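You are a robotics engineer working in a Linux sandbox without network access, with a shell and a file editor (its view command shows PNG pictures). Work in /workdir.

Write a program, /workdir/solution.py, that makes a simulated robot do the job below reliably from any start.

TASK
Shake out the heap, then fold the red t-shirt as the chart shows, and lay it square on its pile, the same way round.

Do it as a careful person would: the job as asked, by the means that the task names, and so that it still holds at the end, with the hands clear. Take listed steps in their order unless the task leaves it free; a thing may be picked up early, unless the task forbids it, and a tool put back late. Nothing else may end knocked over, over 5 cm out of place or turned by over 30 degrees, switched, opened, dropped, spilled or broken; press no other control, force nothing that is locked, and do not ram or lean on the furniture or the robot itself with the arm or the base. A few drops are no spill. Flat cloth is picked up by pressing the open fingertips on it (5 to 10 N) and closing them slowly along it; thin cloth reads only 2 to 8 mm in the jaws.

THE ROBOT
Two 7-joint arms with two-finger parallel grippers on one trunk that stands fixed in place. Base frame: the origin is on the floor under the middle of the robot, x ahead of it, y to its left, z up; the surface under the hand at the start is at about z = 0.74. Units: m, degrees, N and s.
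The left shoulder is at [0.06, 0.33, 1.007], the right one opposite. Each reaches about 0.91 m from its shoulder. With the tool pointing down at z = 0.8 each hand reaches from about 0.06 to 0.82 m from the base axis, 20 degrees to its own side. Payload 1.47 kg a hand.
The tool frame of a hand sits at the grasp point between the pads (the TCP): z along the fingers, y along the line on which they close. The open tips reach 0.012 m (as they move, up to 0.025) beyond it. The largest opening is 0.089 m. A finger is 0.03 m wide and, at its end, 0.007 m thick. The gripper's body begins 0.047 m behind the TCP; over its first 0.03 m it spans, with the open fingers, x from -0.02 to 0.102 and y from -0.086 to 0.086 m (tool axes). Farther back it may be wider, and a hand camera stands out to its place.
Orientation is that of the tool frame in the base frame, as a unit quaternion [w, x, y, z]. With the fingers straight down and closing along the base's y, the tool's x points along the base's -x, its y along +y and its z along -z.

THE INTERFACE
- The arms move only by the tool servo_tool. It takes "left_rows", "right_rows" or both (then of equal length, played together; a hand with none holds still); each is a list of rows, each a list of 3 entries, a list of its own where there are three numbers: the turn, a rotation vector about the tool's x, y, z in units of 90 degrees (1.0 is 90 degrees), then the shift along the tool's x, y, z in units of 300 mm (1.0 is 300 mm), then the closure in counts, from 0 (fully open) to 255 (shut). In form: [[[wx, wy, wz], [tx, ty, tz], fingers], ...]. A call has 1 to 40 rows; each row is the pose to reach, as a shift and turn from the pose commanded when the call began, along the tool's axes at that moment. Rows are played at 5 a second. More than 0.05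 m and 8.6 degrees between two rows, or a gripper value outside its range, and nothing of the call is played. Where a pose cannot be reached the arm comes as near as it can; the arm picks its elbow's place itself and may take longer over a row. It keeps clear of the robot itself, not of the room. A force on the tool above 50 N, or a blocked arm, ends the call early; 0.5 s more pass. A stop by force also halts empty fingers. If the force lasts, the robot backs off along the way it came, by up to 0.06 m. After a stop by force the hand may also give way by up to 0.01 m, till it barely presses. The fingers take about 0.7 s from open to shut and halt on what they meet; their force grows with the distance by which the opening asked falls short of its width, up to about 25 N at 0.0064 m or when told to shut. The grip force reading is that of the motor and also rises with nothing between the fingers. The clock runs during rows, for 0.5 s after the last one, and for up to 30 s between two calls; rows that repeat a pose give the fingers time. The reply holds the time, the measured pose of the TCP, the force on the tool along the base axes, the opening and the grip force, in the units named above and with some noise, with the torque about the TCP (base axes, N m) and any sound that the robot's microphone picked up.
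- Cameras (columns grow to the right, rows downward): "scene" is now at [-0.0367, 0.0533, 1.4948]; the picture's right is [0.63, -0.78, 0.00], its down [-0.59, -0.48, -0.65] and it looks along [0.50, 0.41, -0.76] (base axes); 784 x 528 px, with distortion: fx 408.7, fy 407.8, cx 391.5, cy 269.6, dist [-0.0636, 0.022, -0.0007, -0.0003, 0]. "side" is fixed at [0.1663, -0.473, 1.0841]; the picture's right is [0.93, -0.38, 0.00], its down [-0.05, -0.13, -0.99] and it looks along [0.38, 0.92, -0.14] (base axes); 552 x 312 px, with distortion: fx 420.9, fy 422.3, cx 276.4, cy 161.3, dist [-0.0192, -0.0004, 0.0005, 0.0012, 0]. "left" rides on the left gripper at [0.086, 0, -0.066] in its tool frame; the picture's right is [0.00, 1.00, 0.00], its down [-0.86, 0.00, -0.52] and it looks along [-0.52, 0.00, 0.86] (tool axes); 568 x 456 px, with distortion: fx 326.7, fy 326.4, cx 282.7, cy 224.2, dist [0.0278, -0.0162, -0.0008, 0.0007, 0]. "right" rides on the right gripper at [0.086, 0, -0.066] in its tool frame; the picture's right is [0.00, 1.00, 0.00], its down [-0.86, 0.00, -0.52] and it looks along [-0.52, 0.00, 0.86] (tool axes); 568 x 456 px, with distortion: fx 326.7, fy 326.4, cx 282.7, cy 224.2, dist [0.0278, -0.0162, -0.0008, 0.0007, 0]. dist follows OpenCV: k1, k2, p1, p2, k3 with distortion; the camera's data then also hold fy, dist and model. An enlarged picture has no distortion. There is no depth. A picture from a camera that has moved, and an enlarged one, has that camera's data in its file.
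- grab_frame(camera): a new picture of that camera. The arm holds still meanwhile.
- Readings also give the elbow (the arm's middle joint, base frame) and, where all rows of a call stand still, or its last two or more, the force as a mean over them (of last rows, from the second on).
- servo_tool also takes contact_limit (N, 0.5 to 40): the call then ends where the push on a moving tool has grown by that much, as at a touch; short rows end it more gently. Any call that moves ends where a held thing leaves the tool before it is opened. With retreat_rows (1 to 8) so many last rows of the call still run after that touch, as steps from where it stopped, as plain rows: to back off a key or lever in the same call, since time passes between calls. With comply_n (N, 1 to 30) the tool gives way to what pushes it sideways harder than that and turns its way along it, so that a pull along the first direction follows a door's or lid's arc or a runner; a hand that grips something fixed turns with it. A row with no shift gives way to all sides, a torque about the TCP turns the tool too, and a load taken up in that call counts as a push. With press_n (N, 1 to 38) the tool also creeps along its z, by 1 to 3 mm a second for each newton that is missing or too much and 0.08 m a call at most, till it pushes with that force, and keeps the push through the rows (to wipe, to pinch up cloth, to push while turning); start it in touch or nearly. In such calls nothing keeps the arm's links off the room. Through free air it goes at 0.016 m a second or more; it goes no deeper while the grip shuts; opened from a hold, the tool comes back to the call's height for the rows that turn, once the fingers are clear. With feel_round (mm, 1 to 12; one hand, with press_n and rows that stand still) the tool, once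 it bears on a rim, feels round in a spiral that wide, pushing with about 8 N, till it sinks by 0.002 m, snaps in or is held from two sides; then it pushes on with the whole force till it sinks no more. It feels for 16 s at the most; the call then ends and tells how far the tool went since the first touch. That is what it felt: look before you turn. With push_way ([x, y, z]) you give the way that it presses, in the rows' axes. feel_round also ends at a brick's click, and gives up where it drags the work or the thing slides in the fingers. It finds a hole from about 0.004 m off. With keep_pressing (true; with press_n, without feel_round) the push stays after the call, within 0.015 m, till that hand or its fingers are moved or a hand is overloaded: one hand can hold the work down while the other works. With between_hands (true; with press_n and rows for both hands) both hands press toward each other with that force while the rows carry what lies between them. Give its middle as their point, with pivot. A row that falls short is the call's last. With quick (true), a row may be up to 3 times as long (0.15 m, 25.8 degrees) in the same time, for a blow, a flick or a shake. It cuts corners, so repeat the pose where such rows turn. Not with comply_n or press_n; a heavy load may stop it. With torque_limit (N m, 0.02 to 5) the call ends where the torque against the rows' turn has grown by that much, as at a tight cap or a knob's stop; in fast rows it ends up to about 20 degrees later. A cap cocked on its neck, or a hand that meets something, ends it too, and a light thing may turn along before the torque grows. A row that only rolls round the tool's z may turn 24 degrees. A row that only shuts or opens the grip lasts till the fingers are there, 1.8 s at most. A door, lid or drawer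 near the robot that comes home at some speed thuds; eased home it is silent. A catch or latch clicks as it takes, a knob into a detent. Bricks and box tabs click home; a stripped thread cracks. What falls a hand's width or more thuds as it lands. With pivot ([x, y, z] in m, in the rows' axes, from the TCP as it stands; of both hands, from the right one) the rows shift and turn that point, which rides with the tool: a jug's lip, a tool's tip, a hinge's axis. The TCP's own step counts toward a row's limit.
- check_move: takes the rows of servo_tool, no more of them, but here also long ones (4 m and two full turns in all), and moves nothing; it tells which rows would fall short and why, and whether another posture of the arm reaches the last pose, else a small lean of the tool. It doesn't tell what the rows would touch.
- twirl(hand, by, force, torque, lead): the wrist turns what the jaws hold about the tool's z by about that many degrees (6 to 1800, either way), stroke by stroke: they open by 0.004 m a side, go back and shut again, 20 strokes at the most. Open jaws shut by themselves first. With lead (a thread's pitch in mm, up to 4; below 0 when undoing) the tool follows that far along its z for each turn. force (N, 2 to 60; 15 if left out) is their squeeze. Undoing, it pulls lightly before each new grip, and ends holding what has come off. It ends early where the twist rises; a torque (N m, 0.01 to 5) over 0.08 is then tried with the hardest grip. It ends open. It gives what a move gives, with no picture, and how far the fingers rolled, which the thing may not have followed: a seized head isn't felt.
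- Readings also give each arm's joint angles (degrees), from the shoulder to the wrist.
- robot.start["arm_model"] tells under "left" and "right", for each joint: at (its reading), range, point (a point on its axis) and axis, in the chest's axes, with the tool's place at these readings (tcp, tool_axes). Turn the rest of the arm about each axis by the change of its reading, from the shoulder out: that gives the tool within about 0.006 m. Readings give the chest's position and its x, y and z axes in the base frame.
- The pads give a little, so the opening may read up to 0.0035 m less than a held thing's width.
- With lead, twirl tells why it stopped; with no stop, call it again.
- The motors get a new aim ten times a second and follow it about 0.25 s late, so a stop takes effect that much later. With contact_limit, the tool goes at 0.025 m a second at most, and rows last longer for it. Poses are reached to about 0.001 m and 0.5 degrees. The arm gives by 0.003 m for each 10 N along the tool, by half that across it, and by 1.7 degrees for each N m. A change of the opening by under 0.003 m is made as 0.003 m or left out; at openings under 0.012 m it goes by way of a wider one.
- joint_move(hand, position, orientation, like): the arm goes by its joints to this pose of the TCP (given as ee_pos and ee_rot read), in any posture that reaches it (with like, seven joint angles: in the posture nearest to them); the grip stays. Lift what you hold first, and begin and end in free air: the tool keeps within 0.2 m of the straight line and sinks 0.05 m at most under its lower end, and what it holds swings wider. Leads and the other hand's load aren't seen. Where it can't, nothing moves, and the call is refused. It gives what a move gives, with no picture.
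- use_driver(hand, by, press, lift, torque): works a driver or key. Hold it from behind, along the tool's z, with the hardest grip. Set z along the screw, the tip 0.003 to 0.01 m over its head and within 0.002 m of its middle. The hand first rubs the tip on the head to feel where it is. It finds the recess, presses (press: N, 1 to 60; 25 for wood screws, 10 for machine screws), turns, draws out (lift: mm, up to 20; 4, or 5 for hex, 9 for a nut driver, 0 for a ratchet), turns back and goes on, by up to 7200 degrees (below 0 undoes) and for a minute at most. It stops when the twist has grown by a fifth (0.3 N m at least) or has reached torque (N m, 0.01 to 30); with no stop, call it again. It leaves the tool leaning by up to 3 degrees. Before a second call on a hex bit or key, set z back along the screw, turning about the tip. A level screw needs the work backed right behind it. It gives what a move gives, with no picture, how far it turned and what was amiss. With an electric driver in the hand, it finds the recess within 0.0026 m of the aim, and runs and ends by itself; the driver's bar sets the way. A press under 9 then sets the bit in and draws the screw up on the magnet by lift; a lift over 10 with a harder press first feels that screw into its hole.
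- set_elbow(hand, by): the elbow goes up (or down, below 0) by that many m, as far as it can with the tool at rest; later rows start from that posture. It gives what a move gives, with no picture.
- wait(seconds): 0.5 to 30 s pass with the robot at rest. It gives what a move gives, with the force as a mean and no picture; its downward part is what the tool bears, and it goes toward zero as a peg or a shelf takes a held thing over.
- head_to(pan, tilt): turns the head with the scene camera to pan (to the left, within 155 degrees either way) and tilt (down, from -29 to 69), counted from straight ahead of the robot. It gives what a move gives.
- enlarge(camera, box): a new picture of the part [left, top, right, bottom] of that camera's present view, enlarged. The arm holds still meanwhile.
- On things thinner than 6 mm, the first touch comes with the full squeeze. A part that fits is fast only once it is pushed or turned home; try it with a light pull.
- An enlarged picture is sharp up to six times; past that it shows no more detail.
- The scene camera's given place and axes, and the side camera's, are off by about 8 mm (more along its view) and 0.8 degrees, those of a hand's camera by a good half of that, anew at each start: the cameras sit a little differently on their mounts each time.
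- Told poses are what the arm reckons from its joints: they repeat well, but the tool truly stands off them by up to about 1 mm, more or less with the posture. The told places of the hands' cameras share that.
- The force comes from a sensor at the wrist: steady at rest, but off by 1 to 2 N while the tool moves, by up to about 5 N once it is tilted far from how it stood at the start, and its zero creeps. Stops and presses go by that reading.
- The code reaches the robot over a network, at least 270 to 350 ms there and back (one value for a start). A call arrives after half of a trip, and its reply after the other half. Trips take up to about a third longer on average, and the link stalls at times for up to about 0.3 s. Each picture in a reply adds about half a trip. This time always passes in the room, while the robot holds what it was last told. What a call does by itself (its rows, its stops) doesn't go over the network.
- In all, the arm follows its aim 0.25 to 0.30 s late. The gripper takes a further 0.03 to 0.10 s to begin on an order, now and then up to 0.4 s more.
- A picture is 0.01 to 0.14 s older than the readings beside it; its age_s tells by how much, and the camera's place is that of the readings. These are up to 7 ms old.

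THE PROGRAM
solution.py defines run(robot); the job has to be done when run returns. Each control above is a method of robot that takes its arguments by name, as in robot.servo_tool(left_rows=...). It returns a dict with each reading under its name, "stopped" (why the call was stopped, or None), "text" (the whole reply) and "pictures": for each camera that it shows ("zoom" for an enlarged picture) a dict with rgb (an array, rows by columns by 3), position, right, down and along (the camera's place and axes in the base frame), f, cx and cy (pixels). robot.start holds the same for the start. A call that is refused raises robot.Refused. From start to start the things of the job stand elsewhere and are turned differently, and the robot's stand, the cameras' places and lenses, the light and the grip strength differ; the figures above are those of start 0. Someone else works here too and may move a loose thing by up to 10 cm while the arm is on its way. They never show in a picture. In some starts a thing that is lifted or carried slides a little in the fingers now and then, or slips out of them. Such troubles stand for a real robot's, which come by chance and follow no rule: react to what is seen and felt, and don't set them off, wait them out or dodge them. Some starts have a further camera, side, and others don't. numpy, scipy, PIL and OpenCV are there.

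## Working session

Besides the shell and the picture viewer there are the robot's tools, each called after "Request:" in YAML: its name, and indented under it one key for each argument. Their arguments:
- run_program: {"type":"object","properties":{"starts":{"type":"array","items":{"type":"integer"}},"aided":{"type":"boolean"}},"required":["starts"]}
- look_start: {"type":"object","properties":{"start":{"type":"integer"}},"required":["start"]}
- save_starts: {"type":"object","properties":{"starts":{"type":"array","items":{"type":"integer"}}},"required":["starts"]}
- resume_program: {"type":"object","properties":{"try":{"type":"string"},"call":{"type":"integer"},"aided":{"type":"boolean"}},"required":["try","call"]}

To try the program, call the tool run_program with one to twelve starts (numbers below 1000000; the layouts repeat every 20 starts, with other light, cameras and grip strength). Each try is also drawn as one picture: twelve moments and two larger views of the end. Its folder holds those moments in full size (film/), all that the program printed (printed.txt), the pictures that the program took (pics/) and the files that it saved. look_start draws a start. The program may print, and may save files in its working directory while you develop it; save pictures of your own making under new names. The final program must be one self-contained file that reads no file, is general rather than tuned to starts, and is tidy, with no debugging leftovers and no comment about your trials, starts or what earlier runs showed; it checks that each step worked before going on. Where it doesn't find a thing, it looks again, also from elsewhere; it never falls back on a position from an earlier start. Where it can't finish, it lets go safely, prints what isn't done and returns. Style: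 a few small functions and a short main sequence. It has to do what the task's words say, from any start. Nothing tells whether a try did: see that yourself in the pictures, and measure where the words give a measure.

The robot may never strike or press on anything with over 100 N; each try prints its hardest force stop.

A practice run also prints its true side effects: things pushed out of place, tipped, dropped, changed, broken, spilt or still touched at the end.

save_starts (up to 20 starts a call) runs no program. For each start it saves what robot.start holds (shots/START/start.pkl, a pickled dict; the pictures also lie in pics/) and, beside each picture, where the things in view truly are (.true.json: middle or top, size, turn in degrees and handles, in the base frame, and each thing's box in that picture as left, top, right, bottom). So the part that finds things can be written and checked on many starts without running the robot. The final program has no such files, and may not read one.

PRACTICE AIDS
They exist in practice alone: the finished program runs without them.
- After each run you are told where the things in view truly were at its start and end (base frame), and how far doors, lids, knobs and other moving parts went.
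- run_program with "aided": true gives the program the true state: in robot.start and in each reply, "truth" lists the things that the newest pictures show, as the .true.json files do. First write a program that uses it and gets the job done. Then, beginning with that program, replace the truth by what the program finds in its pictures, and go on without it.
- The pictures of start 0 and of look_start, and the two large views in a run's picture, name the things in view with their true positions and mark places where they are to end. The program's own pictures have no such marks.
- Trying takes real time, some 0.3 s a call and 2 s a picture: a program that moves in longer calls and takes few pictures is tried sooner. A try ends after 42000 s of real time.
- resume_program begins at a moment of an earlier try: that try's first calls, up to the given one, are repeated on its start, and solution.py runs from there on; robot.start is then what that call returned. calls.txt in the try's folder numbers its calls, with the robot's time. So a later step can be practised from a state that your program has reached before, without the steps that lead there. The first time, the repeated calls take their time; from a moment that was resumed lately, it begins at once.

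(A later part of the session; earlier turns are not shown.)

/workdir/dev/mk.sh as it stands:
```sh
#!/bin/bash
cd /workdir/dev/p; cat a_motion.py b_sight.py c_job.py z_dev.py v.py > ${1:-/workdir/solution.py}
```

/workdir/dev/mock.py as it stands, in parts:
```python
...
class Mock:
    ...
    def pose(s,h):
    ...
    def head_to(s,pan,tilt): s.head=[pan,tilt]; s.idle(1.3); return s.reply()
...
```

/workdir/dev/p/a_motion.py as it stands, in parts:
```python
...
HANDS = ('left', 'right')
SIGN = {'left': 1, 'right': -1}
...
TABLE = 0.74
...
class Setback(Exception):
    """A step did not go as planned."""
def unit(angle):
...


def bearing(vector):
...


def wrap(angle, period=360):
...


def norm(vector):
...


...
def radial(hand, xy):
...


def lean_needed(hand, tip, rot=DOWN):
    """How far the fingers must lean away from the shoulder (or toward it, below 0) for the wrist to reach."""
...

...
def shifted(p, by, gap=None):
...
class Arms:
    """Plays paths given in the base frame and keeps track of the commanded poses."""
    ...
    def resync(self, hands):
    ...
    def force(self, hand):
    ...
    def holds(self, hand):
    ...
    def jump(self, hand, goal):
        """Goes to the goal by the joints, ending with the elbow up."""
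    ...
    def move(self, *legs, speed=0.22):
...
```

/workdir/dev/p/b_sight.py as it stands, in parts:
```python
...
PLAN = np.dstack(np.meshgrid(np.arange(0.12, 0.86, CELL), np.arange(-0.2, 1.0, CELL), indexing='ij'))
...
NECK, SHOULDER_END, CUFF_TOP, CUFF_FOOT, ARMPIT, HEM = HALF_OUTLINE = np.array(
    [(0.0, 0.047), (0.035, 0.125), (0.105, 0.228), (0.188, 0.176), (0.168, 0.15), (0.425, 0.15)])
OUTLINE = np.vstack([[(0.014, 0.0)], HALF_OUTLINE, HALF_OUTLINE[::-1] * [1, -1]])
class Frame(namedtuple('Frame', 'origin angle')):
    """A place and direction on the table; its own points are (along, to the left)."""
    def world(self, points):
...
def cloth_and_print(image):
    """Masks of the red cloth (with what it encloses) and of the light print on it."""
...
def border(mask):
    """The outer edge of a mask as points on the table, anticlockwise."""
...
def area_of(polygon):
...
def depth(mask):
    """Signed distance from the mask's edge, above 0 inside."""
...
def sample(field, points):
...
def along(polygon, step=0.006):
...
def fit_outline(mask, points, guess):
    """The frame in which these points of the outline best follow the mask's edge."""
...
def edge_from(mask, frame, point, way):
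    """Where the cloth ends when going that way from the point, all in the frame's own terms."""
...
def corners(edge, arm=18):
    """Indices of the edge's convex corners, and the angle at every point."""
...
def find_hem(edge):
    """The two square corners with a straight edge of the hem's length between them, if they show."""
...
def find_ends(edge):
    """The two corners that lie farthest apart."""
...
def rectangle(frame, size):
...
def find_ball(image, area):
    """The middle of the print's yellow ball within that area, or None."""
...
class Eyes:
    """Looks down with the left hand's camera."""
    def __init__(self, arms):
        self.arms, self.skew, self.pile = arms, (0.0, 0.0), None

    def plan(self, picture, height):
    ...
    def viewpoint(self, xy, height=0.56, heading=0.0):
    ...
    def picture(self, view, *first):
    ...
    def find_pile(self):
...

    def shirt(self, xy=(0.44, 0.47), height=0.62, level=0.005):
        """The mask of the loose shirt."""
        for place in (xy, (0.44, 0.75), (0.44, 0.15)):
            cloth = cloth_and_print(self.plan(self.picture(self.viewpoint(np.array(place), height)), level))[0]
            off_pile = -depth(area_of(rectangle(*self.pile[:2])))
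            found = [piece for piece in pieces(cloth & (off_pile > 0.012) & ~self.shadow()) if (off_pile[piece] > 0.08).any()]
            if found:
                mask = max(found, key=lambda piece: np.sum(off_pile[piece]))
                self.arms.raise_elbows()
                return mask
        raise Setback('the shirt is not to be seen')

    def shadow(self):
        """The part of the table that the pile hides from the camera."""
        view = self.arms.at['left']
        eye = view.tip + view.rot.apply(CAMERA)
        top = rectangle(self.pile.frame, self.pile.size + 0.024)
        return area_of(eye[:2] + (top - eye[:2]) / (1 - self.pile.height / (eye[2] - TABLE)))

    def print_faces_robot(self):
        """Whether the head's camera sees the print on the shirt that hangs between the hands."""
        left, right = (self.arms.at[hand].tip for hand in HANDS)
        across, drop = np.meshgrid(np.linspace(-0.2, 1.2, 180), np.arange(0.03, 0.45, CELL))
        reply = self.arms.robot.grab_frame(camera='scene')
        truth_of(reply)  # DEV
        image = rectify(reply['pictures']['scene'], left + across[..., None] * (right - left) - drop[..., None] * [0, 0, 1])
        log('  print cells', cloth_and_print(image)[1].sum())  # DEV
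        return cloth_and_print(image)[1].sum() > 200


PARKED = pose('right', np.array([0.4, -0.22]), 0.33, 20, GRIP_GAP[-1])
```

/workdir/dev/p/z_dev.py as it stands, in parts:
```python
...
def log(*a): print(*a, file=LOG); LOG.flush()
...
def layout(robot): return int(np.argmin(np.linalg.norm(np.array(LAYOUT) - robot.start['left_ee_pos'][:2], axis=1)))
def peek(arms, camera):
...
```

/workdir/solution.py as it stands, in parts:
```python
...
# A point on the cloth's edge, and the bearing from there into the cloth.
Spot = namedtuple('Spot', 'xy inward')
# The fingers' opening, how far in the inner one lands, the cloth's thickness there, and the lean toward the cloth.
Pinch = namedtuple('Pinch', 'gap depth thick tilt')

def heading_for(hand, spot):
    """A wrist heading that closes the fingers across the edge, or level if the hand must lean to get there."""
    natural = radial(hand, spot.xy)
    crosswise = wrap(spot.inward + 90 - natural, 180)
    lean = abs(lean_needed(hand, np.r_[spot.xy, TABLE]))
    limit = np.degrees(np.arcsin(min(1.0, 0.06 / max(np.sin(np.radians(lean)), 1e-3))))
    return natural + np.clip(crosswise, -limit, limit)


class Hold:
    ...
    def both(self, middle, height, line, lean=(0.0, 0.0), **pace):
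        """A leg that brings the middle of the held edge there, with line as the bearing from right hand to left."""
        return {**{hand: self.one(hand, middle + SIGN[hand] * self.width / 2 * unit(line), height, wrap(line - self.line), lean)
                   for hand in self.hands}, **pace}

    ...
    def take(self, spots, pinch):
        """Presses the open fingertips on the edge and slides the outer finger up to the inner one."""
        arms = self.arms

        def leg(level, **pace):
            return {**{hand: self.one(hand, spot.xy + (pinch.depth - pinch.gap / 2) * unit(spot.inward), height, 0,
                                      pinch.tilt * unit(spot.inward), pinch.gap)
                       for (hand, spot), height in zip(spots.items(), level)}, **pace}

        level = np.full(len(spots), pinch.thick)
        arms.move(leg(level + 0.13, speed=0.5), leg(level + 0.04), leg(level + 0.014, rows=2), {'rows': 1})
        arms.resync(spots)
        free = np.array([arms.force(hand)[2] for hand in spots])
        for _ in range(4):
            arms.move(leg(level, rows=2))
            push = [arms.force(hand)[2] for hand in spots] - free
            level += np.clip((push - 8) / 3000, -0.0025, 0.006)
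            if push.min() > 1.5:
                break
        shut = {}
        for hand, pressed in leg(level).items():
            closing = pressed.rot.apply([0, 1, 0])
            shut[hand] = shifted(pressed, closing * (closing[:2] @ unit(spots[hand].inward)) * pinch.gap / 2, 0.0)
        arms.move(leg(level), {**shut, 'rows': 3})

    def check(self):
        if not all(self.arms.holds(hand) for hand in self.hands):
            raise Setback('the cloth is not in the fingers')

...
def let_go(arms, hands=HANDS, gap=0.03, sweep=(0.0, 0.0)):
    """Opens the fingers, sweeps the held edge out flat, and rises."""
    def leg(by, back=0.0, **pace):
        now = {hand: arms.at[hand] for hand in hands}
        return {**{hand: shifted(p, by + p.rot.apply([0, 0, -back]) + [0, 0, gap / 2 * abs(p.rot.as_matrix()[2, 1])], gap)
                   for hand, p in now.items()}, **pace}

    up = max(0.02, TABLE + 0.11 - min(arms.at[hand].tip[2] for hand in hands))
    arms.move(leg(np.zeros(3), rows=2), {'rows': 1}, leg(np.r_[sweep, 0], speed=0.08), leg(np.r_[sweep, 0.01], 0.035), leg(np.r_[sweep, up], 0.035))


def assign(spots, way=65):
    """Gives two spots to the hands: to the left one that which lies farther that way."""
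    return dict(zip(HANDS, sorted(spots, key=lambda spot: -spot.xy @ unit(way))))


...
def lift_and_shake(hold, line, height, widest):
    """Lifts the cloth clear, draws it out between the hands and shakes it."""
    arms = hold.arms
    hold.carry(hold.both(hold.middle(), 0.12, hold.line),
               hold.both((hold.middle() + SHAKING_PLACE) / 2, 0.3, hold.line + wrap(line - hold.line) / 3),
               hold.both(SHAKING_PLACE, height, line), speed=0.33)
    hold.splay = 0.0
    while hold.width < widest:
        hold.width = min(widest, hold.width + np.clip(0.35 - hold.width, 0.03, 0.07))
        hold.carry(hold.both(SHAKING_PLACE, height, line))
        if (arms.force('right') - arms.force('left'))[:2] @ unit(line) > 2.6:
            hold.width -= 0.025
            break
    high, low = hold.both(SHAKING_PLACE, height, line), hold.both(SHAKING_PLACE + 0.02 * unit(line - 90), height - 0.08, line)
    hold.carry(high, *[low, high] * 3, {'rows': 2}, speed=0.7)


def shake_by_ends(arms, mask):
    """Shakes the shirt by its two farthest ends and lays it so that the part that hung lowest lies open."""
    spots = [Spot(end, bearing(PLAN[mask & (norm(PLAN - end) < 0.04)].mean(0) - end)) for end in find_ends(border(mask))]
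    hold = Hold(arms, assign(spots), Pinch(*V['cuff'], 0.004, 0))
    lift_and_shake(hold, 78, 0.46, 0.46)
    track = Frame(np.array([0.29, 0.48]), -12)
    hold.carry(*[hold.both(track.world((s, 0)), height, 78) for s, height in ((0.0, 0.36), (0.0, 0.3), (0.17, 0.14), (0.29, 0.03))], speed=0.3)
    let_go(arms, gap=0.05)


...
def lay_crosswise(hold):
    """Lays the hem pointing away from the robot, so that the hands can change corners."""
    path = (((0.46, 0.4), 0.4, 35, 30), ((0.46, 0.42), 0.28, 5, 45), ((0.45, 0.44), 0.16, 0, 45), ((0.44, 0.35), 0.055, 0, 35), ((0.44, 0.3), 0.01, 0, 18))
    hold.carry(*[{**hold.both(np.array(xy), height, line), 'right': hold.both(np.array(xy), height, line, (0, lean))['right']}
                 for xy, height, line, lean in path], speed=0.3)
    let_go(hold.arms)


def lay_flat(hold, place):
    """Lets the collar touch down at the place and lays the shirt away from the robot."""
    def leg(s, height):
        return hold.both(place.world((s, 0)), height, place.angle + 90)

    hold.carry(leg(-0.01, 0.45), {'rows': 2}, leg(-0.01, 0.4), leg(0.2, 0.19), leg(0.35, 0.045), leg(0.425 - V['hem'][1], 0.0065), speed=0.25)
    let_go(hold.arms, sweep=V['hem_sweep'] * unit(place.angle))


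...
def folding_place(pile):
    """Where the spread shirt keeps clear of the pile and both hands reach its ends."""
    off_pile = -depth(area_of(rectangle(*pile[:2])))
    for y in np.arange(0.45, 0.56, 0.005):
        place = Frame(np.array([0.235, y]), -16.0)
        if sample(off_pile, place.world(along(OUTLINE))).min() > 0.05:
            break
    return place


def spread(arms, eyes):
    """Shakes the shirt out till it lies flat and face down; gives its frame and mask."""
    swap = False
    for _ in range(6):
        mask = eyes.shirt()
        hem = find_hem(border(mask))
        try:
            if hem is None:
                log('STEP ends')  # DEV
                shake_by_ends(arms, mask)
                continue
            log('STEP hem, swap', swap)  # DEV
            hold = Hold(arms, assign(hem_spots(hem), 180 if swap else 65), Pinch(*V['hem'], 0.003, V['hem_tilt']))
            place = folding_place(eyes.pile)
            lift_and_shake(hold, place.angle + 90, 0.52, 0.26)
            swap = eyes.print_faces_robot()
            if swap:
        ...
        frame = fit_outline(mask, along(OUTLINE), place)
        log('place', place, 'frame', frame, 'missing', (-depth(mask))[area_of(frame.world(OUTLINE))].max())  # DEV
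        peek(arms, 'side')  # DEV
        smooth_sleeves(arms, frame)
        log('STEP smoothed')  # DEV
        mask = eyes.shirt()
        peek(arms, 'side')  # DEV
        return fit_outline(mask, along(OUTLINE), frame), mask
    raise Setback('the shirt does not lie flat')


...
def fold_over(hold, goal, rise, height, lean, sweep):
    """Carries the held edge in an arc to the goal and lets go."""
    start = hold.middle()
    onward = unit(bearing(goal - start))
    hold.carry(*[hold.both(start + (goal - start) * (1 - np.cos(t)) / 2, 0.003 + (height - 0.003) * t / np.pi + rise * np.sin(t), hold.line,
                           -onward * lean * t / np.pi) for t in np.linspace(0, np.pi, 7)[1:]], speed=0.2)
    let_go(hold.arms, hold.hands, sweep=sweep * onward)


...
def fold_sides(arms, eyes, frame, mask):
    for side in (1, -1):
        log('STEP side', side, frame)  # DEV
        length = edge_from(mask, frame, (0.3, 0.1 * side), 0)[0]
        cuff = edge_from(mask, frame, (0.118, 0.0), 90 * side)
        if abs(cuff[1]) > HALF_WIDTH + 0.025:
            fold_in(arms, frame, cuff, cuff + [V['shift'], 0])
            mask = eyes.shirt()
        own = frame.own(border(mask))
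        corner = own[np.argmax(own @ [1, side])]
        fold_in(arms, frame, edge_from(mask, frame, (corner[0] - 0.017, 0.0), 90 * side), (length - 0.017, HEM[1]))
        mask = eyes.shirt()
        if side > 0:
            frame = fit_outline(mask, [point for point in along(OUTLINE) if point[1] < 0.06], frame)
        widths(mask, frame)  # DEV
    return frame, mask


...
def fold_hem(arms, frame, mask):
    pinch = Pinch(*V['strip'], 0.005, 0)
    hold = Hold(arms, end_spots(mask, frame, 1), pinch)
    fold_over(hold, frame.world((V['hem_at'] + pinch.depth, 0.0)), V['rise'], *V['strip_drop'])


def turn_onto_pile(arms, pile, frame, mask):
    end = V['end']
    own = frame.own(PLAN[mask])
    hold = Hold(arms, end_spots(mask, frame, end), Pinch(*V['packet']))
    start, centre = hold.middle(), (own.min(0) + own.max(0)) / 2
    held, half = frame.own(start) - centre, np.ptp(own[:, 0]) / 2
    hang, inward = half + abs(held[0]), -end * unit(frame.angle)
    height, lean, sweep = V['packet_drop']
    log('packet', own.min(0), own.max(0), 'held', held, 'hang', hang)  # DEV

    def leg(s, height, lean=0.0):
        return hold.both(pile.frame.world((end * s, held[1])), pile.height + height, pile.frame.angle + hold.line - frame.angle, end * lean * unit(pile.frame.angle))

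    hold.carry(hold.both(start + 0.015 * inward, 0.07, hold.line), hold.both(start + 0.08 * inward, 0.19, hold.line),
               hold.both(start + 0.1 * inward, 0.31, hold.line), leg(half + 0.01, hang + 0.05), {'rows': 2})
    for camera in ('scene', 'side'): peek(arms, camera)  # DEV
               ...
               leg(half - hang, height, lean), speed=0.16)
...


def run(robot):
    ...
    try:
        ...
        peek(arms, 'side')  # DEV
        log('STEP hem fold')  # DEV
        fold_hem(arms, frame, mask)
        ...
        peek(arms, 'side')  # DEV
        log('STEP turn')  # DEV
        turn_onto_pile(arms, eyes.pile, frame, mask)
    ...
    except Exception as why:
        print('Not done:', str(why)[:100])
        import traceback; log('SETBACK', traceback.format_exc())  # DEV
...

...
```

```bash
cd /workdir; mkdir -p dev/old/p2; cp dev/p/*.py dev/old/p2/; python3 - <<'E'
import re
p='dev/p/b_sight.py'; s=open(p).read()
a=s.index("    def print_faces_robot"); b=s.index("PARKED =")
s=s[:a].rstrip()+"\n\n\n"+s[b:]
s=s.replace("""    def shirt(self, xy=(0.44, 0.47), height=0.62, level=0.005):
        \"\"\"The mask of the loose shirt.\"\"\"
        for place in (xy, (0.44, 0.75), (0.44, 0.15)):
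            cloth = cloth_and_print(self.plan(self.picture(self.viewpoint(np.array(place), height)), level))[0]
""","""    def shirt(self, xy=(0.42, 0.46), height=0.62, level=0.005):
        \"\"\"The mask of the loose shirt.\"\"\"
        for place in (xy, (0.44, 0.75), (0.44, 0.15)):
            self.image = self.plan(self.picture(self.viewpoint(np.array(place), height)), level)
            cloth = cloth_and_print(self.image)[0]
""")
s=s.replace("self.arms, self.skew, self.pile = arms, (0.0, 0.0), None","self.arms, self.skew, self.pile, self.image = arms, (0.0, 0.0), None, None")
s=s.replace("""    def shadow(self):""","""    def face_up(self, mask):
        return find_ball(self.image, mask) is not None

    def shadow(self):""")
open(p,'w').write(s)
E
cat > dev/p/c_job.py <<'E'


# ---------------------------------------------------------------- handling cloth

# A point on the cloth's edge, and the bearing from there into the cloth.
Spot = namedtuple('Spot', 'xy inward')
# The fingers' opening, how far in the inner one lands, the cloth's thickness there, and the lean toward the cloth.
Pinch = namedtuple('Pinch', 'gap depth thick tilt')


def heading_for(hand, spot, turn):
    """A wrist heading that closes the fingers across the edge, or level if the hand must lean to get there."""
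    natural = radial(hand, spot.xy)
    crosswise = wrap(spot.inward + 90 - natural + turn / 2, 180) - turn / 2
    lean = abs(lean_needed(hand, np.r_[spot.xy, TABLE]))
    limit = np.degrees(np.arcsin(0.06 / np.sin(np.radians(lean)))) if lean > 3.5 else 180
    return natural + np.clip(crosswise, -limit, limit)


class Hold:
    """Cloth pinched by one hand or both; turn is how far the wrist is going to turn with it."""

    def __init__(self, arms, spots, pinch, turn=0.0):
        self.arms, self.hands = arms, list(spots)
        self.heading = {hand: heading_for(hand, spot, turn) for hand, spot in spots.items()}
        self.width, self.line = self.span([spot.xy for spot in spots.values()])
        self.splay = 13.0 * (0 < self.width < 0.22)
        self.take(spots, pinch)
        missed = {hand: spot for hand, spot in spots.items() if not arms.holds(hand)}
        if missed:
            log('MISSED', list(missed), pinch)  # DEV
            self.take(missed, pinch._replace(gap=pinch.gap + 0.01, depth=pinch.depth + 0.012))
        self.width = self.span([arms.at[hand].tip[:2] for hand in self.hands])[0]
        self.check()

    @staticmethod
    def span(points):
        return norm(points[0] - points[-1]), bearing(points[0] - points[-1])

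    def one(self, hand, xy, height, turn=0.0, lean=(0.0, 0.0), gap=0.0):
        lean = np.asarray(lean) - SIGN[hand] * self.splay * unit(self.line + turn)
        return pose(hand, xy, height, self.heading[hand] + turn, gap, bearing(lean), norm(lean))

    def both(self, middle, height, line, lean=(0.0, 0.0), **pace):
        """A leg that brings the middle of the held edge there, with line as the bearing from right hand to left."""
        return {**{hand: self.one(hand, middle + SIGN[hand] * self.width / 2 * unit(line), height, wrap(line - self.line), lean)
                   for hand in self.hands}, **pace}

    def middle(self):
        return np.mean([self.arms.at[hand].tip[:2] for hand in self.hands], 0)

    def take(self, spots, pinch):
        """Presses the open fingertips on the edge and slides the outer finger up to the inner one."""
        arms = self.arms

        def leg(level, **pace):
            return {**{hand: self.one(hand, spot.xy + (pinch.depth - pinch.gap / 2) * unit(spot.inward), height, 0,
                                      pinch.tilt * unit(spot.inward), pinch.gap)
                       for (hand, spot), height in zip(spots.items(), level)}, **pace}

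        level = np.full(len(spots), pinch.thick)
        arms.move(leg(level + 0.13, speed=0.5), leg(level + 0.04), leg(level + 0.014, rows=2), {'rows': 1})
        arms.resync(spots)
        free = np.array([arms.force(hand)[2] for hand in spots])
        for _ in range(4):
            arms.move(leg(level, rows=2))
            push = [arms.force(hand)[2] for hand in spots] - free
            level += np.clip((push - 8) / 3000, -0.0025, 0.006)
            if push.min() > 1.5:
                break
        shut = {}
        for hand, pressed in leg(level).items():
            closing = pressed.rot.apply([0, 1, 0])
            shut[hand] = shifted(pressed, closing * (closing[:2] @ unit(spots[hand].inward)) * pinch.gap / 2, 0.0)
        arms.move(leg(level), {**shut, 'rows': 3})

    def check(self):
        if not all(self.arms.holds(hand) for hand in self.hands):
            raise Setback('the cloth is not in the fingers')

    def carry(self, *legs, speed=0.22):
        self.arms.move(*legs, speed=speed)
        self.check()


def let_go(arms, hands=HANDS, gap=0.03, sweep=(0.0, 0.0)):
    """Opens the fingers, sweeps the held edge out flat, and rises."""
    def leg(by, back=0.0, **pace):
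        now = {hand: arms.at[hand] for hand in hands}
        return {**{hand: shifted(p, by + p.rot.apply([0, 0, -back]) + [0, 0, gap / 2 * abs(p.rot.as_matrix()[2, 1])], gap)
                   for hand, p in now.items()}, **pace}

    up = max(0.03, TABLE + 0.1 - min(arms.at[hand].tip[2] for hand in hands))
    arms.move(leg(np.zeros(3), rows=2), {'rows': 1}, leg(np.r_[sweep, 0], speed=0.08), leg(np.r_[sweep, 0.01], 0.035), leg(np.r_[sweep, up], 0.035))


def put_down(arms):
    """Lowers what the hands still hold onto the table and lets go."""
    for hand in HANDS[::-1]:
        if arms.at[hand].gap == 0 and arms.holds(hand):
            xy = SHAKING_PLACE + [0.0, 0.12 * SIGN[hand]]
            arms.move({hand: pose(hand, xy, 0.3, radial(hand, xy))}, {hand: pose(hand, xy, 0.06, radial(hand, xy))})
            let_go(arms, [hand])


def assign(spots, way=65):
    """Gives two spots to the hands: to the left one that which lies farther that way."""
    return dict(zip(HANDS, sorted(spots, key=lambda spot: -spot.xy @ unit(way))))


# ---------------------------------------------------------------- shaking out and spreading

SHAKING_PLACE = np.array([0.42, 0.4])


def lift_and_shake(hold, line, height, widest):
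    """Lifts the cloth clear, draws it out between the hands and shakes it."""
    arms = hold.arms
    hold.carry(hold.both(hold.middle(), 0.12, hold.line),
               hold.both((hold.middle() + SHAKING_PLACE) / 2, 0.3, hold.line + wrap(line - hold.line) / 3),
               hold.both(SHAKING_PLACE, height, line), speed=0.33)
    hold.splay = 0.0
    while hold.width < widest:
        step = np.clip((widest - hold.width) / 2.5, 0.014, 0.07)
        hold.width = min(widest, hold.width + step)
        hold.carry(hold.both(SHAKING_PLACE, height, line))
        log('  pull', round(hold.width, 3), ((arms.force('right') - arms.force('left'))[:2] @ unit(line)).round(1))  # DEV
        if (arms.force('right') - arms.force('left'))[:2] @ unit(line) > 2.6:
            hold.width -= 0.8 * step
            break
    high, low = hold.both(SHAKING_PLACE, height, line), hold.both(SHAKING_PLACE + 0.02 * unit(line - 90), height - 0.08, line)
    hold.carry(high, *[low, high] * 3, {'rows': 2}, speed=0.7)


def shake_by_ends(arms, mask):
    """Shakes the shirt by its two farthest ends and lays it so that the part that hung lowest lies open."""
    spots = [Spot(end, bearing(PLAN[mask & (norm(PLAN - end) < 0.04)].mean(0) - end)) for end in find_ends(border(mask))]
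    hold = Hold(arms, assign(spots), Pinch(*V['cuff']))
    lift_and_shake(hold, 78, 0.46, 0.45)
    track = Frame(np.array([0.29, 0.49]), -12)
    hold.carry(*[hold.both(track.world((s, 0)), height, 78) for s, height in ((0.0, 0.36), (0.0, 0.3), (0.17, 0.14), (0.29, 0.03))], speed=0.3)
    let_go(arms, gap=0.05)


def hem_spots(hem):
    frame = Frame(hem[0], bearing(hem[1] - hem[0]))
    return [Spot(frame.world((s, 0.002)), frame.angle + 90) for s in (0.02, norm(hem[1] - hem[0]) - 0.02)]


def lay_crosswise(hold):
    """Lays the hem pointing away from the robot, so that the hands can change corners."""
    path = (((0.46, 0.4), 0.4, 35, 30), ((0.46, 0.42), 0.28, 5, 45), ((0.45, 0.44), 0.16, 0, 45), ((0.44, 0.37), 0.055, 0, 35), ((0.44, 0.32), 0.008, 0, 18))
    hold.carry(*[{**hold.both(np.array(xy), height, line), 'right': hold.both(np.array(xy), height, line, (0, lean))['right']}
                 for xy, height, line, lean in path], speed=0.3)
    let_go(hold.arms, sweep=(0.0, -V['cross_sweep']))


def lay_flat(hold, place):
    """Lets the collar touch down at the place and lays the shirt away from the robot."""
    def leg(s, height):
        return hold.both(place.world((s, 0)), height, place.angle + 90)

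    back = V['drag']
    hold.carry(leg(-back, 0.46), {'rows': 2}, leg(-back, 0.4), leg(0.2, 0.19), leg(0.35, 0.045), leg(0.425 - V['hem'][1], 0.0065), speed=0.25)
    let_go(hold.arms, sweep=0.035 * unit(place.angle))


def folding_place(pile):
    """Where the spread shirt keeps clear of the pile and both hands reach its ends."""
    off_pile = -depth(area_of(rectangle(*pile[:2])))
    for y in np.arange(0.45, 0.56, 0.005):
        place = Frame(np.array([0.235, y]), -16.0)
        if sample(off_pile, place.world(along(OUTLINE))).min() > 0.05:
            break
    return place


def spread(arms, eyes):
    """Shakes the shirt out till it lies flat and face down; gives its frame and mask."""
    swapping, lays = False, 0
    mask = eyes.shirt()
    for _ in range(7):
        hem, laid = find_hem(border(mask)), False
        place = folding_place(eyes.pile)
        try:
            if hem is None:
                log('STEP ends')  # DEV
                swapping = False
                shake_by_ends(arms, mask)
            else:
                spots = hem_spots(hem)
                hands = assign(spots, 180 if swapping else 65)
                swapping = not swapping and (hands['left'] is spots[0]) != eyes.face_up(mask)
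                log('STEP', 'cross' if swapping else 'lay' + str(lays))  # DEV
                hold = Hold(arms, hands, Pinch(*V['hem']))
                lift_and_shake(hold, place.angle + 90, 0.52, V['widest'])
                if swapping:
                    lay_crosswise(hold)
                else:
                    lay_flat(hold, place)
                    laid, lays = True, lays + 1
        except Setback as why:
            log('SETBACK', why)  # DEV
            swapping = False
            put_down(arms)
        mask = eyes.shirt()
        if laid and not eyes.face_up(mask):
            frame = fit_outline(mask, along(OUTLINE), place)
            outline = along(OUTLINE)
            lacking = -sample(depth(mask), frame.world(outline))
            body, cover = np.abs(outline[:, 1]) <= HEM[1], mask[area_of(frame.world(OUTLINE))].mean()
            log('place', place, 'frame', frame, 'lack body', lacking[body].max().round(3), 'sleeves', lacking[~body].max().round(3), 'cover', cover.round(3))  # DEV
            peek(arms, 'side')  # DEV
            if lays > 1 or (lacking[body].max() < 0.025 and cover > 0.9):
                return frame, mask
    raise Setback('the shirt does not lie flat')


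# ---------------------------------------------------------------- folding

HALF_WIDTH = 0.083


def fold_over(hold, goal, rise, height, sweep, turn=0.0):
    """Carries the held edge in an arc to the goal and lets go."""
    start = hold.middle()
    hold.carry(*[hold.both(start + (goal - start) * (1 - np.cos(t)) / 2, 0.003 + (height - 0.003) * t / np.pi + rise * np.sin(t),
                           hold.line + turn * t / np.pi) for t in np.linspace(0, np.pi, 7)[1:]], speed=0.2)
    let_go(hold.arms, hold.hands, sweep=sweep)


def fold_in(arms, frame, edge, way, line, height, sweep, pinch, material=None):
    """Folds a point on the shirt's edge, which faces that way, over the line that lies so far out from the middle."""
    side = np.sign(way)
    turn = 2 * (90 * side - way)
    hold = Hold(arms, {'left': Spot(frame.world(edge), frame.angle + way + 180)}, pinch, turn)
    held = (edge if material is None else material) - pinch.depth * unit(way)
    flap = max(abs(held[1]) - line, 0.025)
    log('fold_in', edge, way, 'line', round(line, 3), 'flap', round(flap, 3))  # DEV
    fold_over(hold, frame.world((held[0] + V['shift'] * (material is None), side * (line - flap))), 0.01 + V['arc'] * flap, height, sweep * unit(frame.angle - way), turn)


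def widths(mask, frame):  # DEV
    own = frame.own(PLAN[mask])  # DEV
    for k in (1, -1): log('   widths', k, [round(1000 * float((own[np.abs(own[:, 0] - s) < 0.003, 1] * k).max(initial=0))) for s in np.arange(0.03, 0.43, 0.03)], 'ends', own[:, 0].min().round(3), own[:, 0].max().round(3))  # DEV


def fold_sides(arms, eyes, frame, mask):
    half = HALF_WIDTH
    for side in (1, -1):
        log('STEP side', side, frame)  # DEV
        length = edge_from(mask, frame, (0.3, 0.1 * side), 0)[0]
        way, root = (55 * side, (0.1, 0.1375 * side)) if V['turning'] else (90 * side, (V['cuff_at'], 0.0))
        cuff = edge_from(mask, frame, root - 0.04 * unit(way), way)
        if abs(cuff[1]) > half + 0.025:
            extra, height, sweep = V['sleeve_drop']
            fold_in(arms, frame, cuff, way, half - extra, height + 0.004 * (side < 0), sweep, Pinch(*V['sleeve']))
            mask = eyes.shirt()
            widths(mask, frame)  # DEV
        own = frame.own(border(mask))
        corner = own[np.argmax(own @ [1, side])]
        extra, height, sweep = V['corner_drop']
        fold_in(arms, frame, edge_from(mask, frame, (corner[0] - 0.017, 0.0), 90 * side), 90 * side, half - extra, height, sweep, Pinch(*V['corner']),
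                np.array([length - 0.017, HEM[1]]))
        mask = eyes.shirt()
        if side > 0:
            frame = fit_outline(mask, [point for point in along(OUTLINE) if point[1] < 0.06], frame)
            folded = np.median([edge_from(mask, frame, (s, 0.0), 90)[1] for s in np.arange(0.08, 0.36, 0.02)])
            half += np.clip(half - folded, -0.008, 0.008)
        widths(mask, frame)  # DEV
    return frame, mask


def end_spots(mask, frame):
    """Spots near the two corners of the folded shirt's far edge."""
    own = frame.own(PLAN[mask])
    right, left = np.percentile(own[own[:, 0] > own[:, 0].max() - 0.07, 1], [1, 99])
    spots = {hand: Spot(frame.world(edge_from(mask, frame, (0.1, out), 0)), frame.angle + 180)
             for hand, out in zip(HANDS, (left - V['inset'], right + V['inset']))}
    log('spots', [frame.own(s.xy) for s in spots.values()])  # DEV
    return spots


def middle_line(mask, frame):
    """The frame moved sideways to the middle of the folded shirt."""
    out = np.median([edge_from(mask, frame, (s, 0.0), 90)[1] + edge_from(mask, frame, (s, 0.0), -90)[1] for s in np.arange(0.05, 0.19, 0.02)]) / 2
    return Frame(frame.world((0.0, out)), frame.angle)


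def fold_hem(arms, frame, mask):
    pinch = Pinch(*V['strip'])
    hold = Hold(arms, end_spots(mask, frame), pinch)
    at, height, sweep = V['strip_drop']
    fold_over(hold, middle_line(mask, frame).world((at + pinch.depth, 0.0)), V['rise'], height, -sweep * unit(frame.angle))


def turn_onto_pile(arms, pile, frame, mask):
    frame = middle_line(mask, frame)
    own = frame.own(PLAN[mask])
    hold = Hold(arms, end_spots(mask, frame), Pinch(*V['packet']))
    start, near, far = hold.middle(), own[:, 0].min(), own[:, 0].max()
    held, half = frame.own(start), (far - near) / 2
    hang, inward = held[0] - near, -unit(frame.angle)
    height, sweep = V['packet_drop']
    log('packet', own.min(0), own.max(0), 'held', held, 'hang', hang)  # DEV

    def leg(s, height):
        return hold.both(pile.frame.world((s, held[1])), pile.height + height, pile.frame.angle + hold.line - frame.angle)

    hold.carry(hold.both(start + 0.015 * inward, 0.07, hold.line), hold.both(start + 0.08 * inward, 0.19, hold.line),
               hold.both(start + 0.1 * inward, 0.31, hold.line), leg(half + 0.01, hang + 0.05), {'rows': 2})
    for camera in ('scene', 'side'): peek(arms, camera)  # DEV
    hold.carry(leg(half + 0.01, hang), leg(half - 0.42 * hang, 0.75 * hang), leg(half - 0.8 * hang, 0.35 * hang), leg(half - hang, height), speed=0.16)
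    peek(arms, 'side')  # DEV
    let_go(arms, gap=0.04, sweep=-sweep * unit(pile.frame.angle))


def run(robot):
    V.update(variant(layout(robot))); log(V)  # DEV
    arms = Arms(robot)
    eyes = Eyes(arms)
    try:
        arms.jump('right', PARKED)
        arms.jump('left', eyes.viewpoint(np.array([0.4, 0.2]), 0.62))
        robot.head_to(pan=20, tilt=48)  # DEV
        eyes.find_pile()
        frame, mask = spread(arms, eyes)
        frame, mask = fold_sides(arms, eyes, frame, mask)
        peek(arms, 'side')  # DEV
        log('STEP hem fold')  # DEV
        fold_hem(arms, frame, mask)
        mask = eyes.shirt((0.36, 0.42), 0.5, 0.012)
        peek(arms, 'side')  # DEV
        log('STEP turn')  # DEV
        turn_onto_pile(arms, eyes.pile, frame, mask)
        log('STEP end')  # DEV
        eyes.picture(eyes.viewpoint(eyes.pile.frame.origin, 0.55))
        for camera in ('scene', 'side'): peek(arms, camera)  # DEV
    except Exception as why:
        print('Not done:', str(why)[:100])
        import traceback; log('SETBACK', traceback.format_exc())  # DEV
        try:  # DEV
            put_down(arms)
            eyes.shirt()  # DEV
        except Exception: pass  # DEV
E
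cat > dev/p/v.py <<'E'
V = dict(cuff=(0.035, 0.036, 0.004, 0), hem=(0.03, 0.02, 0.002, 8), widest=0.275, cross_sweep=0.03, drag=0.01,
         turning=1, cuff_at=0.118, sleeve=(0.03, 0.02, 0.002, 8), sleeve_drop=(0.004, 0.009, 0.025), arc=0.5, shift=0.0,
         corner=(0.03, 0.02, 0.002, 8), corner_drop=(0.0, 0.009, 0.02),
         inset=0.022, strip=(0.036, 0.024, 0.003, 10), strip_drop=(0.03, 0.018, 0.02), rise=0.14,
         packet=(0.045, 0.035, 0.006, 12), packet_drop=(0.016, 0.035))
def variant(k):
    return {
     0: dict(),
     1: dict(turning=0, widest=0.285, strip_drop=(0.03, 0.016, 0.0)),
     2: dict(sleeve_drop=(0.012, 0.009, 0.0), corner_drop=(0.004, 0.009, 0.0), drag=0.045, strip_drop=(0.035, 0.016, 0.035), packet=(0.05, 0.035, 0.005, 15)),
     5: dict(sleeve=(0.036, 0.026, 0.002, 8), sleeve_drop=(0.004, 0.012, 0.035), widest=0.26, strip_drop=(0.03, 0.022, 0.03), inset=0.03),
     7: dict(turning=0, cuff_at=0.135, sleeve_drop=(0.012, 0.009, 0.0), drag=0.045, strip=(0.03, 0.02, 0.003, 10), packet_drop=(0.02, 0.035)),
     9: dict(sleeve=(0.03, 0.016, 0.002, 8), arc=0.3, widest=0.285, corner_drop=(0.0, 0.007, 0.03), rise=0.1, packet=(0.045, 0.03, 0.005, 12)),
     11: dict(cuff=(0.04, 0.034, 0.003, 6), turning=0, cuff_at=0.105, sleeve=(0.036, 0.026, 0.002, 8), drag=0.045, strip_drop=(0.03, 0.012, 0.0), packet_drop=(0.013, 0.03)),
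     14: dict(sleeve_drop=(0.008, 0.007, 0.015), arc=0.7, widest=0.26, drag=-0.02, rise=0.17, inset=0.018),
     3: dict(),
     4: dict(cross_sweep=0.0, turning=0, drag=0.045, strip_drop=(0.03, 0.016, 0.0)),
     13: dict(widest=0.26, sleeve_drop=(0.012, 0.009, 0.0), strip_drop=(0.035, 0.016, 0.035)),
     8: dict(widest=0.285, hem=(0.032, 0.022, 0.002, 8), drag=0.045, sleeve=(0.036, 0.026, 0.002, 8), inset=0.03),
    }.get(k, {})
E
dev/mk.sh; (timeout 500 python3 dev/mock.py 0,200,0 > /tmp/mk0.txt 2>&1 &) ; timeout 500 python3 dev/mock.py 1,201,0 > /tmp/mk1.txt 2>&1; sleep 5; tail -5 /tmp/mk0.txt /tmp/mk1.txt; for d in /tmp/m/0_200_0 /tmp/m/1_201_0; do grep -v "^  t\|truth\|PIC" $d/log.txt | cut -c1-220 | tail -50; done
```

```text
{'cuff': (0.035, 0.036, 0.004, 0), 'hem': (0.03, 0.02, 0.002, 8), 'widest': 0.275, 'cross_sweep': 0.03, 'drag': 0.01, 'turning': 1, 'cuff_at': 0.118, 'sleeve': (0.03, 0.02, 0.002, 8), 'sleeve_drop': (0.004, 0.009, 0.025)
  jump right 3.8 [ 19. -23.  -1. 121.  -0.  82.  -2.]
  jump left 7.6 [ -7. -34.  20. 103.   6.  84.  12.]
pile Pile(frame=Frame(origin=array([0.469, 0.061]), angle=np.float64(2.2909340858459473)), size=array([0.241, 0.197]), height=np.float64(0.05080042172788379)) skew [0.003 0.006]
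  hem misfit 0.26 (array([0.294, 0.675]), array([0.219, 0.394]))
STEP lay0
  pull 0.266 11.8
place Frame(origin=array([0.235, 0.475]), angle=-16.0) frame Frame(origin=array([0.237, 0.481]), angle=np.float64(-16.85990620046284)) lack body 0.02 sleeves 0.041 cover 0.904
STEP side 1 Frame(origin=array([0.237, 0.481]), angle=np.float64(-16.85990620046284))
fold_in [0.123 0.17 ] 55 line 0.079 flap 0.075
   widths 1 [62, 64, 67, 69, 71, 71, 83, 96, 109, 119, 129, 138, 99, 0] ends 0.002 0.42
   widths -1 [114, 163, 191, 174, 156, 147, 147, 147, 147, 147, 147, 146, 146, 125] ends 0.002 0.42
fold_in [0.347 0.135] 90 line 0.083 flap 0.047
   widths 1 [42, 44, 48, 52, 55, 60, 61, 61, 63, 64, 65, 67, 68, 29] ends 0.006 0.425
   widths -1 [114, 162, 204, 194, 172, 157, 155, 153, 152, 151, 150, 148, 147, 142] ends 0.006 0.425
STEP side -1 Frame(origin=array([0.245, 0.499]), angle=np.float64(-20.130083533151147))
fold_in [ 0.132 -0.183] -55 line 0.087 flap 0.08
   widths 1 [40, 43, 48, 54, 57, 61, 63, 64, 65, 66, 68, 69, 68, 22] ends 0.008 0.419
   widths -1 [84, 83, 82, 83, 83, 85, 83, 89, 104, 114, 125, 137, 134, 48] ends 0.008 0.419
fold_in [ 0.37  -0.138] -90 line 0.091 flap 0.079
   widths 1 [39, 43, 49, 55, 59, 61, 65, 66, 67, 69, 70, 70, 70, 29] ends 0.01 0.425
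   widths -1 [85, 87, 87, 87, 84, 83, 80, 78, 76, 74, 70, 69, 66, 64] ends 0.01 0.425
STEP hem fold
spots [array([0.415, 0.047]), array([ 0.423, -0.044])]
STEP turn
spots [array([0.21 , 0.054]), array([ 0.217, -0.044])]
packet [ 0.008 -0.082] [0.218 0.079] held [0.179 0.004] hang 0.17154206375201292
STEP end
{'cuff': (0.035, 0.036, 0.004, 0), 'hem': (0.03, 0.02, 0.002, 8), 'widest': 0.285, 'cross_sweep': 0.03, 'drag': 0.01, 'turning': 0, 'cuff_at': 0.118, 'sleeve': (0.03, 0.02, 0.002, 8), 'sleeve_drop': (0.004, 0.009, 0.025)
  jump right 3.8 [ 19. -23.  -1. 121.  -0.  82.  -2.]
  jump left 7.6 [ -7. -34.  20. 103.   6.  84.  12.]
pile Pile(frame=Frame(origin=array([0.397, 0.061]), angle=np.float64(14.743941307067871)), size=array([0.243, 0.199]), height=np.float64(0.04637562386185978)) skew [0.004 0.001]
  hem misfit 0.33 (array([0.297, 0.674]), array([0.221, 0.396]))
STEP cross
  pull 0.263 14.0
  hem misfit 1.69 (array([0.308, 0.3  ]), array([0.574, 0.293]))
STEP lay0
MISSED ['right'] Pinch(gap=0.03, depth=0.02, thick=0.002, tilt=8)
  pull 0.244 20.5
place Frame(origin=array([0.235, 0.47 ]), angle=-16.0) frame Frame(origin=array([0.245, 0.483]), angle=np.float64(-18.874142004138)) lack body 0.067 sleeves 0.045 cover 0.803
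  hem misfit 1.27 (array([0.58 , 0.231]), array([0.687, 0.484]))
STEP lay1
  pull 0.254 5.8
place Frame(origin=array([0.235, 0.47 ]), angle=-16.0) frame Frame(origin=array([0.245, 0.429]), angle=np.float64(-11.450888458212612)) lack body 0.067 sleeves 0.058 cover 0.803
STEP side 1 Frame(origin=array([0.245, 0.429]), angle=np.float64(-11.450888458212612))
fold_in [0.118 0.193] 90 line 0.079 flap 0.094
   widths 1 [0, 48, 52, 58, 60, 62, 65, 66, 70, 70, 70, 73, 74, 75] ends 0.044 0.423
   widths -1 [0, 24, 129, 172, 181, 155, 150, 147, 145, 143, 143, 141, 137, 90] ends 0.044 0.423
fold_in [0.403 0.075] 90 line 0.083 flap 0.047
   widths 1 [0, 45, 47, 51, 52, 53, 53, 55, 55, 55, 55, 53, 50, 37] ends 0.044 0.43
   widths -1 [0, 31, 141, 180, 187, 159, 156, 154, 152, 149, 149, 148, 144, 93] ends 0.044 0.43
STEP side -1 Frame(origin=array([0.246, 0.434]), angle=np.float64(-11.092653826255741))
fold_in [ 0.118 -0.179] -90 line 0.087 flap 0.072
   widths 1 [0, 52, 55, 59, 60, 60, 60, 60, 60, 59, 59, 56, 52, 37] ends 0.045 0.425
   widths -1 [0, 12, 74, 78, 87, 93, 96, 98, 102, 106, 128, 137, 130, 97] ends 0.045 0.425
fold_in [ 0.373 -0.135] -90 line 0.091 flap 0.079
   widths 1 [0, 49, 55, 57, 60, 58, 60, 60, 63, 63, 65, 65, 63, 56] ends 0.046 0.43
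   widths -1 [0, 37, 77, 84, 83, 81, 77, 75, 74, 70, 66, 62, 58, 54] ends 0.046 0.43
STEP hem fold
spots [array([0.42 , 0.041]), array([ 0.428, -0.037])]
STEP turn
spots [array([0.213, 0.051]), array([ 0.215, -0.052])]
packet [ 0.027 -0.079] [0.217 0.078] held [0.18  0.001] hang 0.15323577354372941
STEP endtail: option used in invalid context -- 5
```

```bash
cd /workdir; python3 - <<'E'
p='dev/p/c_job.py'; s=open(p).read()
s=s.replace("""        fold_in(arms, frame, edge_from(mask, frame, (corner[0] - 0.017, 0.0), 90 * side), 90 * side, half - extra, height, sweep, Pinch(*V['corner']),
                np.array([length - 0.017, HEM[1]]))
        mask = eyes.shirt()
""","""        edge = edge_from(mask, frame, (corner[0] - 0.017, 0.0), 90 * side)
        if abs(edge[1]) > half + 0.015:
            fold_in(arms, frame, edge, 90 * side, half - extra, height, sweep, Pinch(*V['corner']), np.array([length - 0.017, HEM[1] * side]))
            mask = eyes.shirt()
""")
open(p,'w').write(s)
E
dev/mk.sh; python3 -c "import ast;ast.parse(open('solution.py').read())"; cat /tmp/mk0.txt | tail -n 3
```

```text
trial 0 200 0 {'edges_mm': [-6.0, -23.0, -14.0, 11.0], 'top': 0.835, 'neck': [-0.013, 0.109], 'chest_z': 0.829, 'maxf': 2, 't': 144, 'busy': 100} real 98
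```

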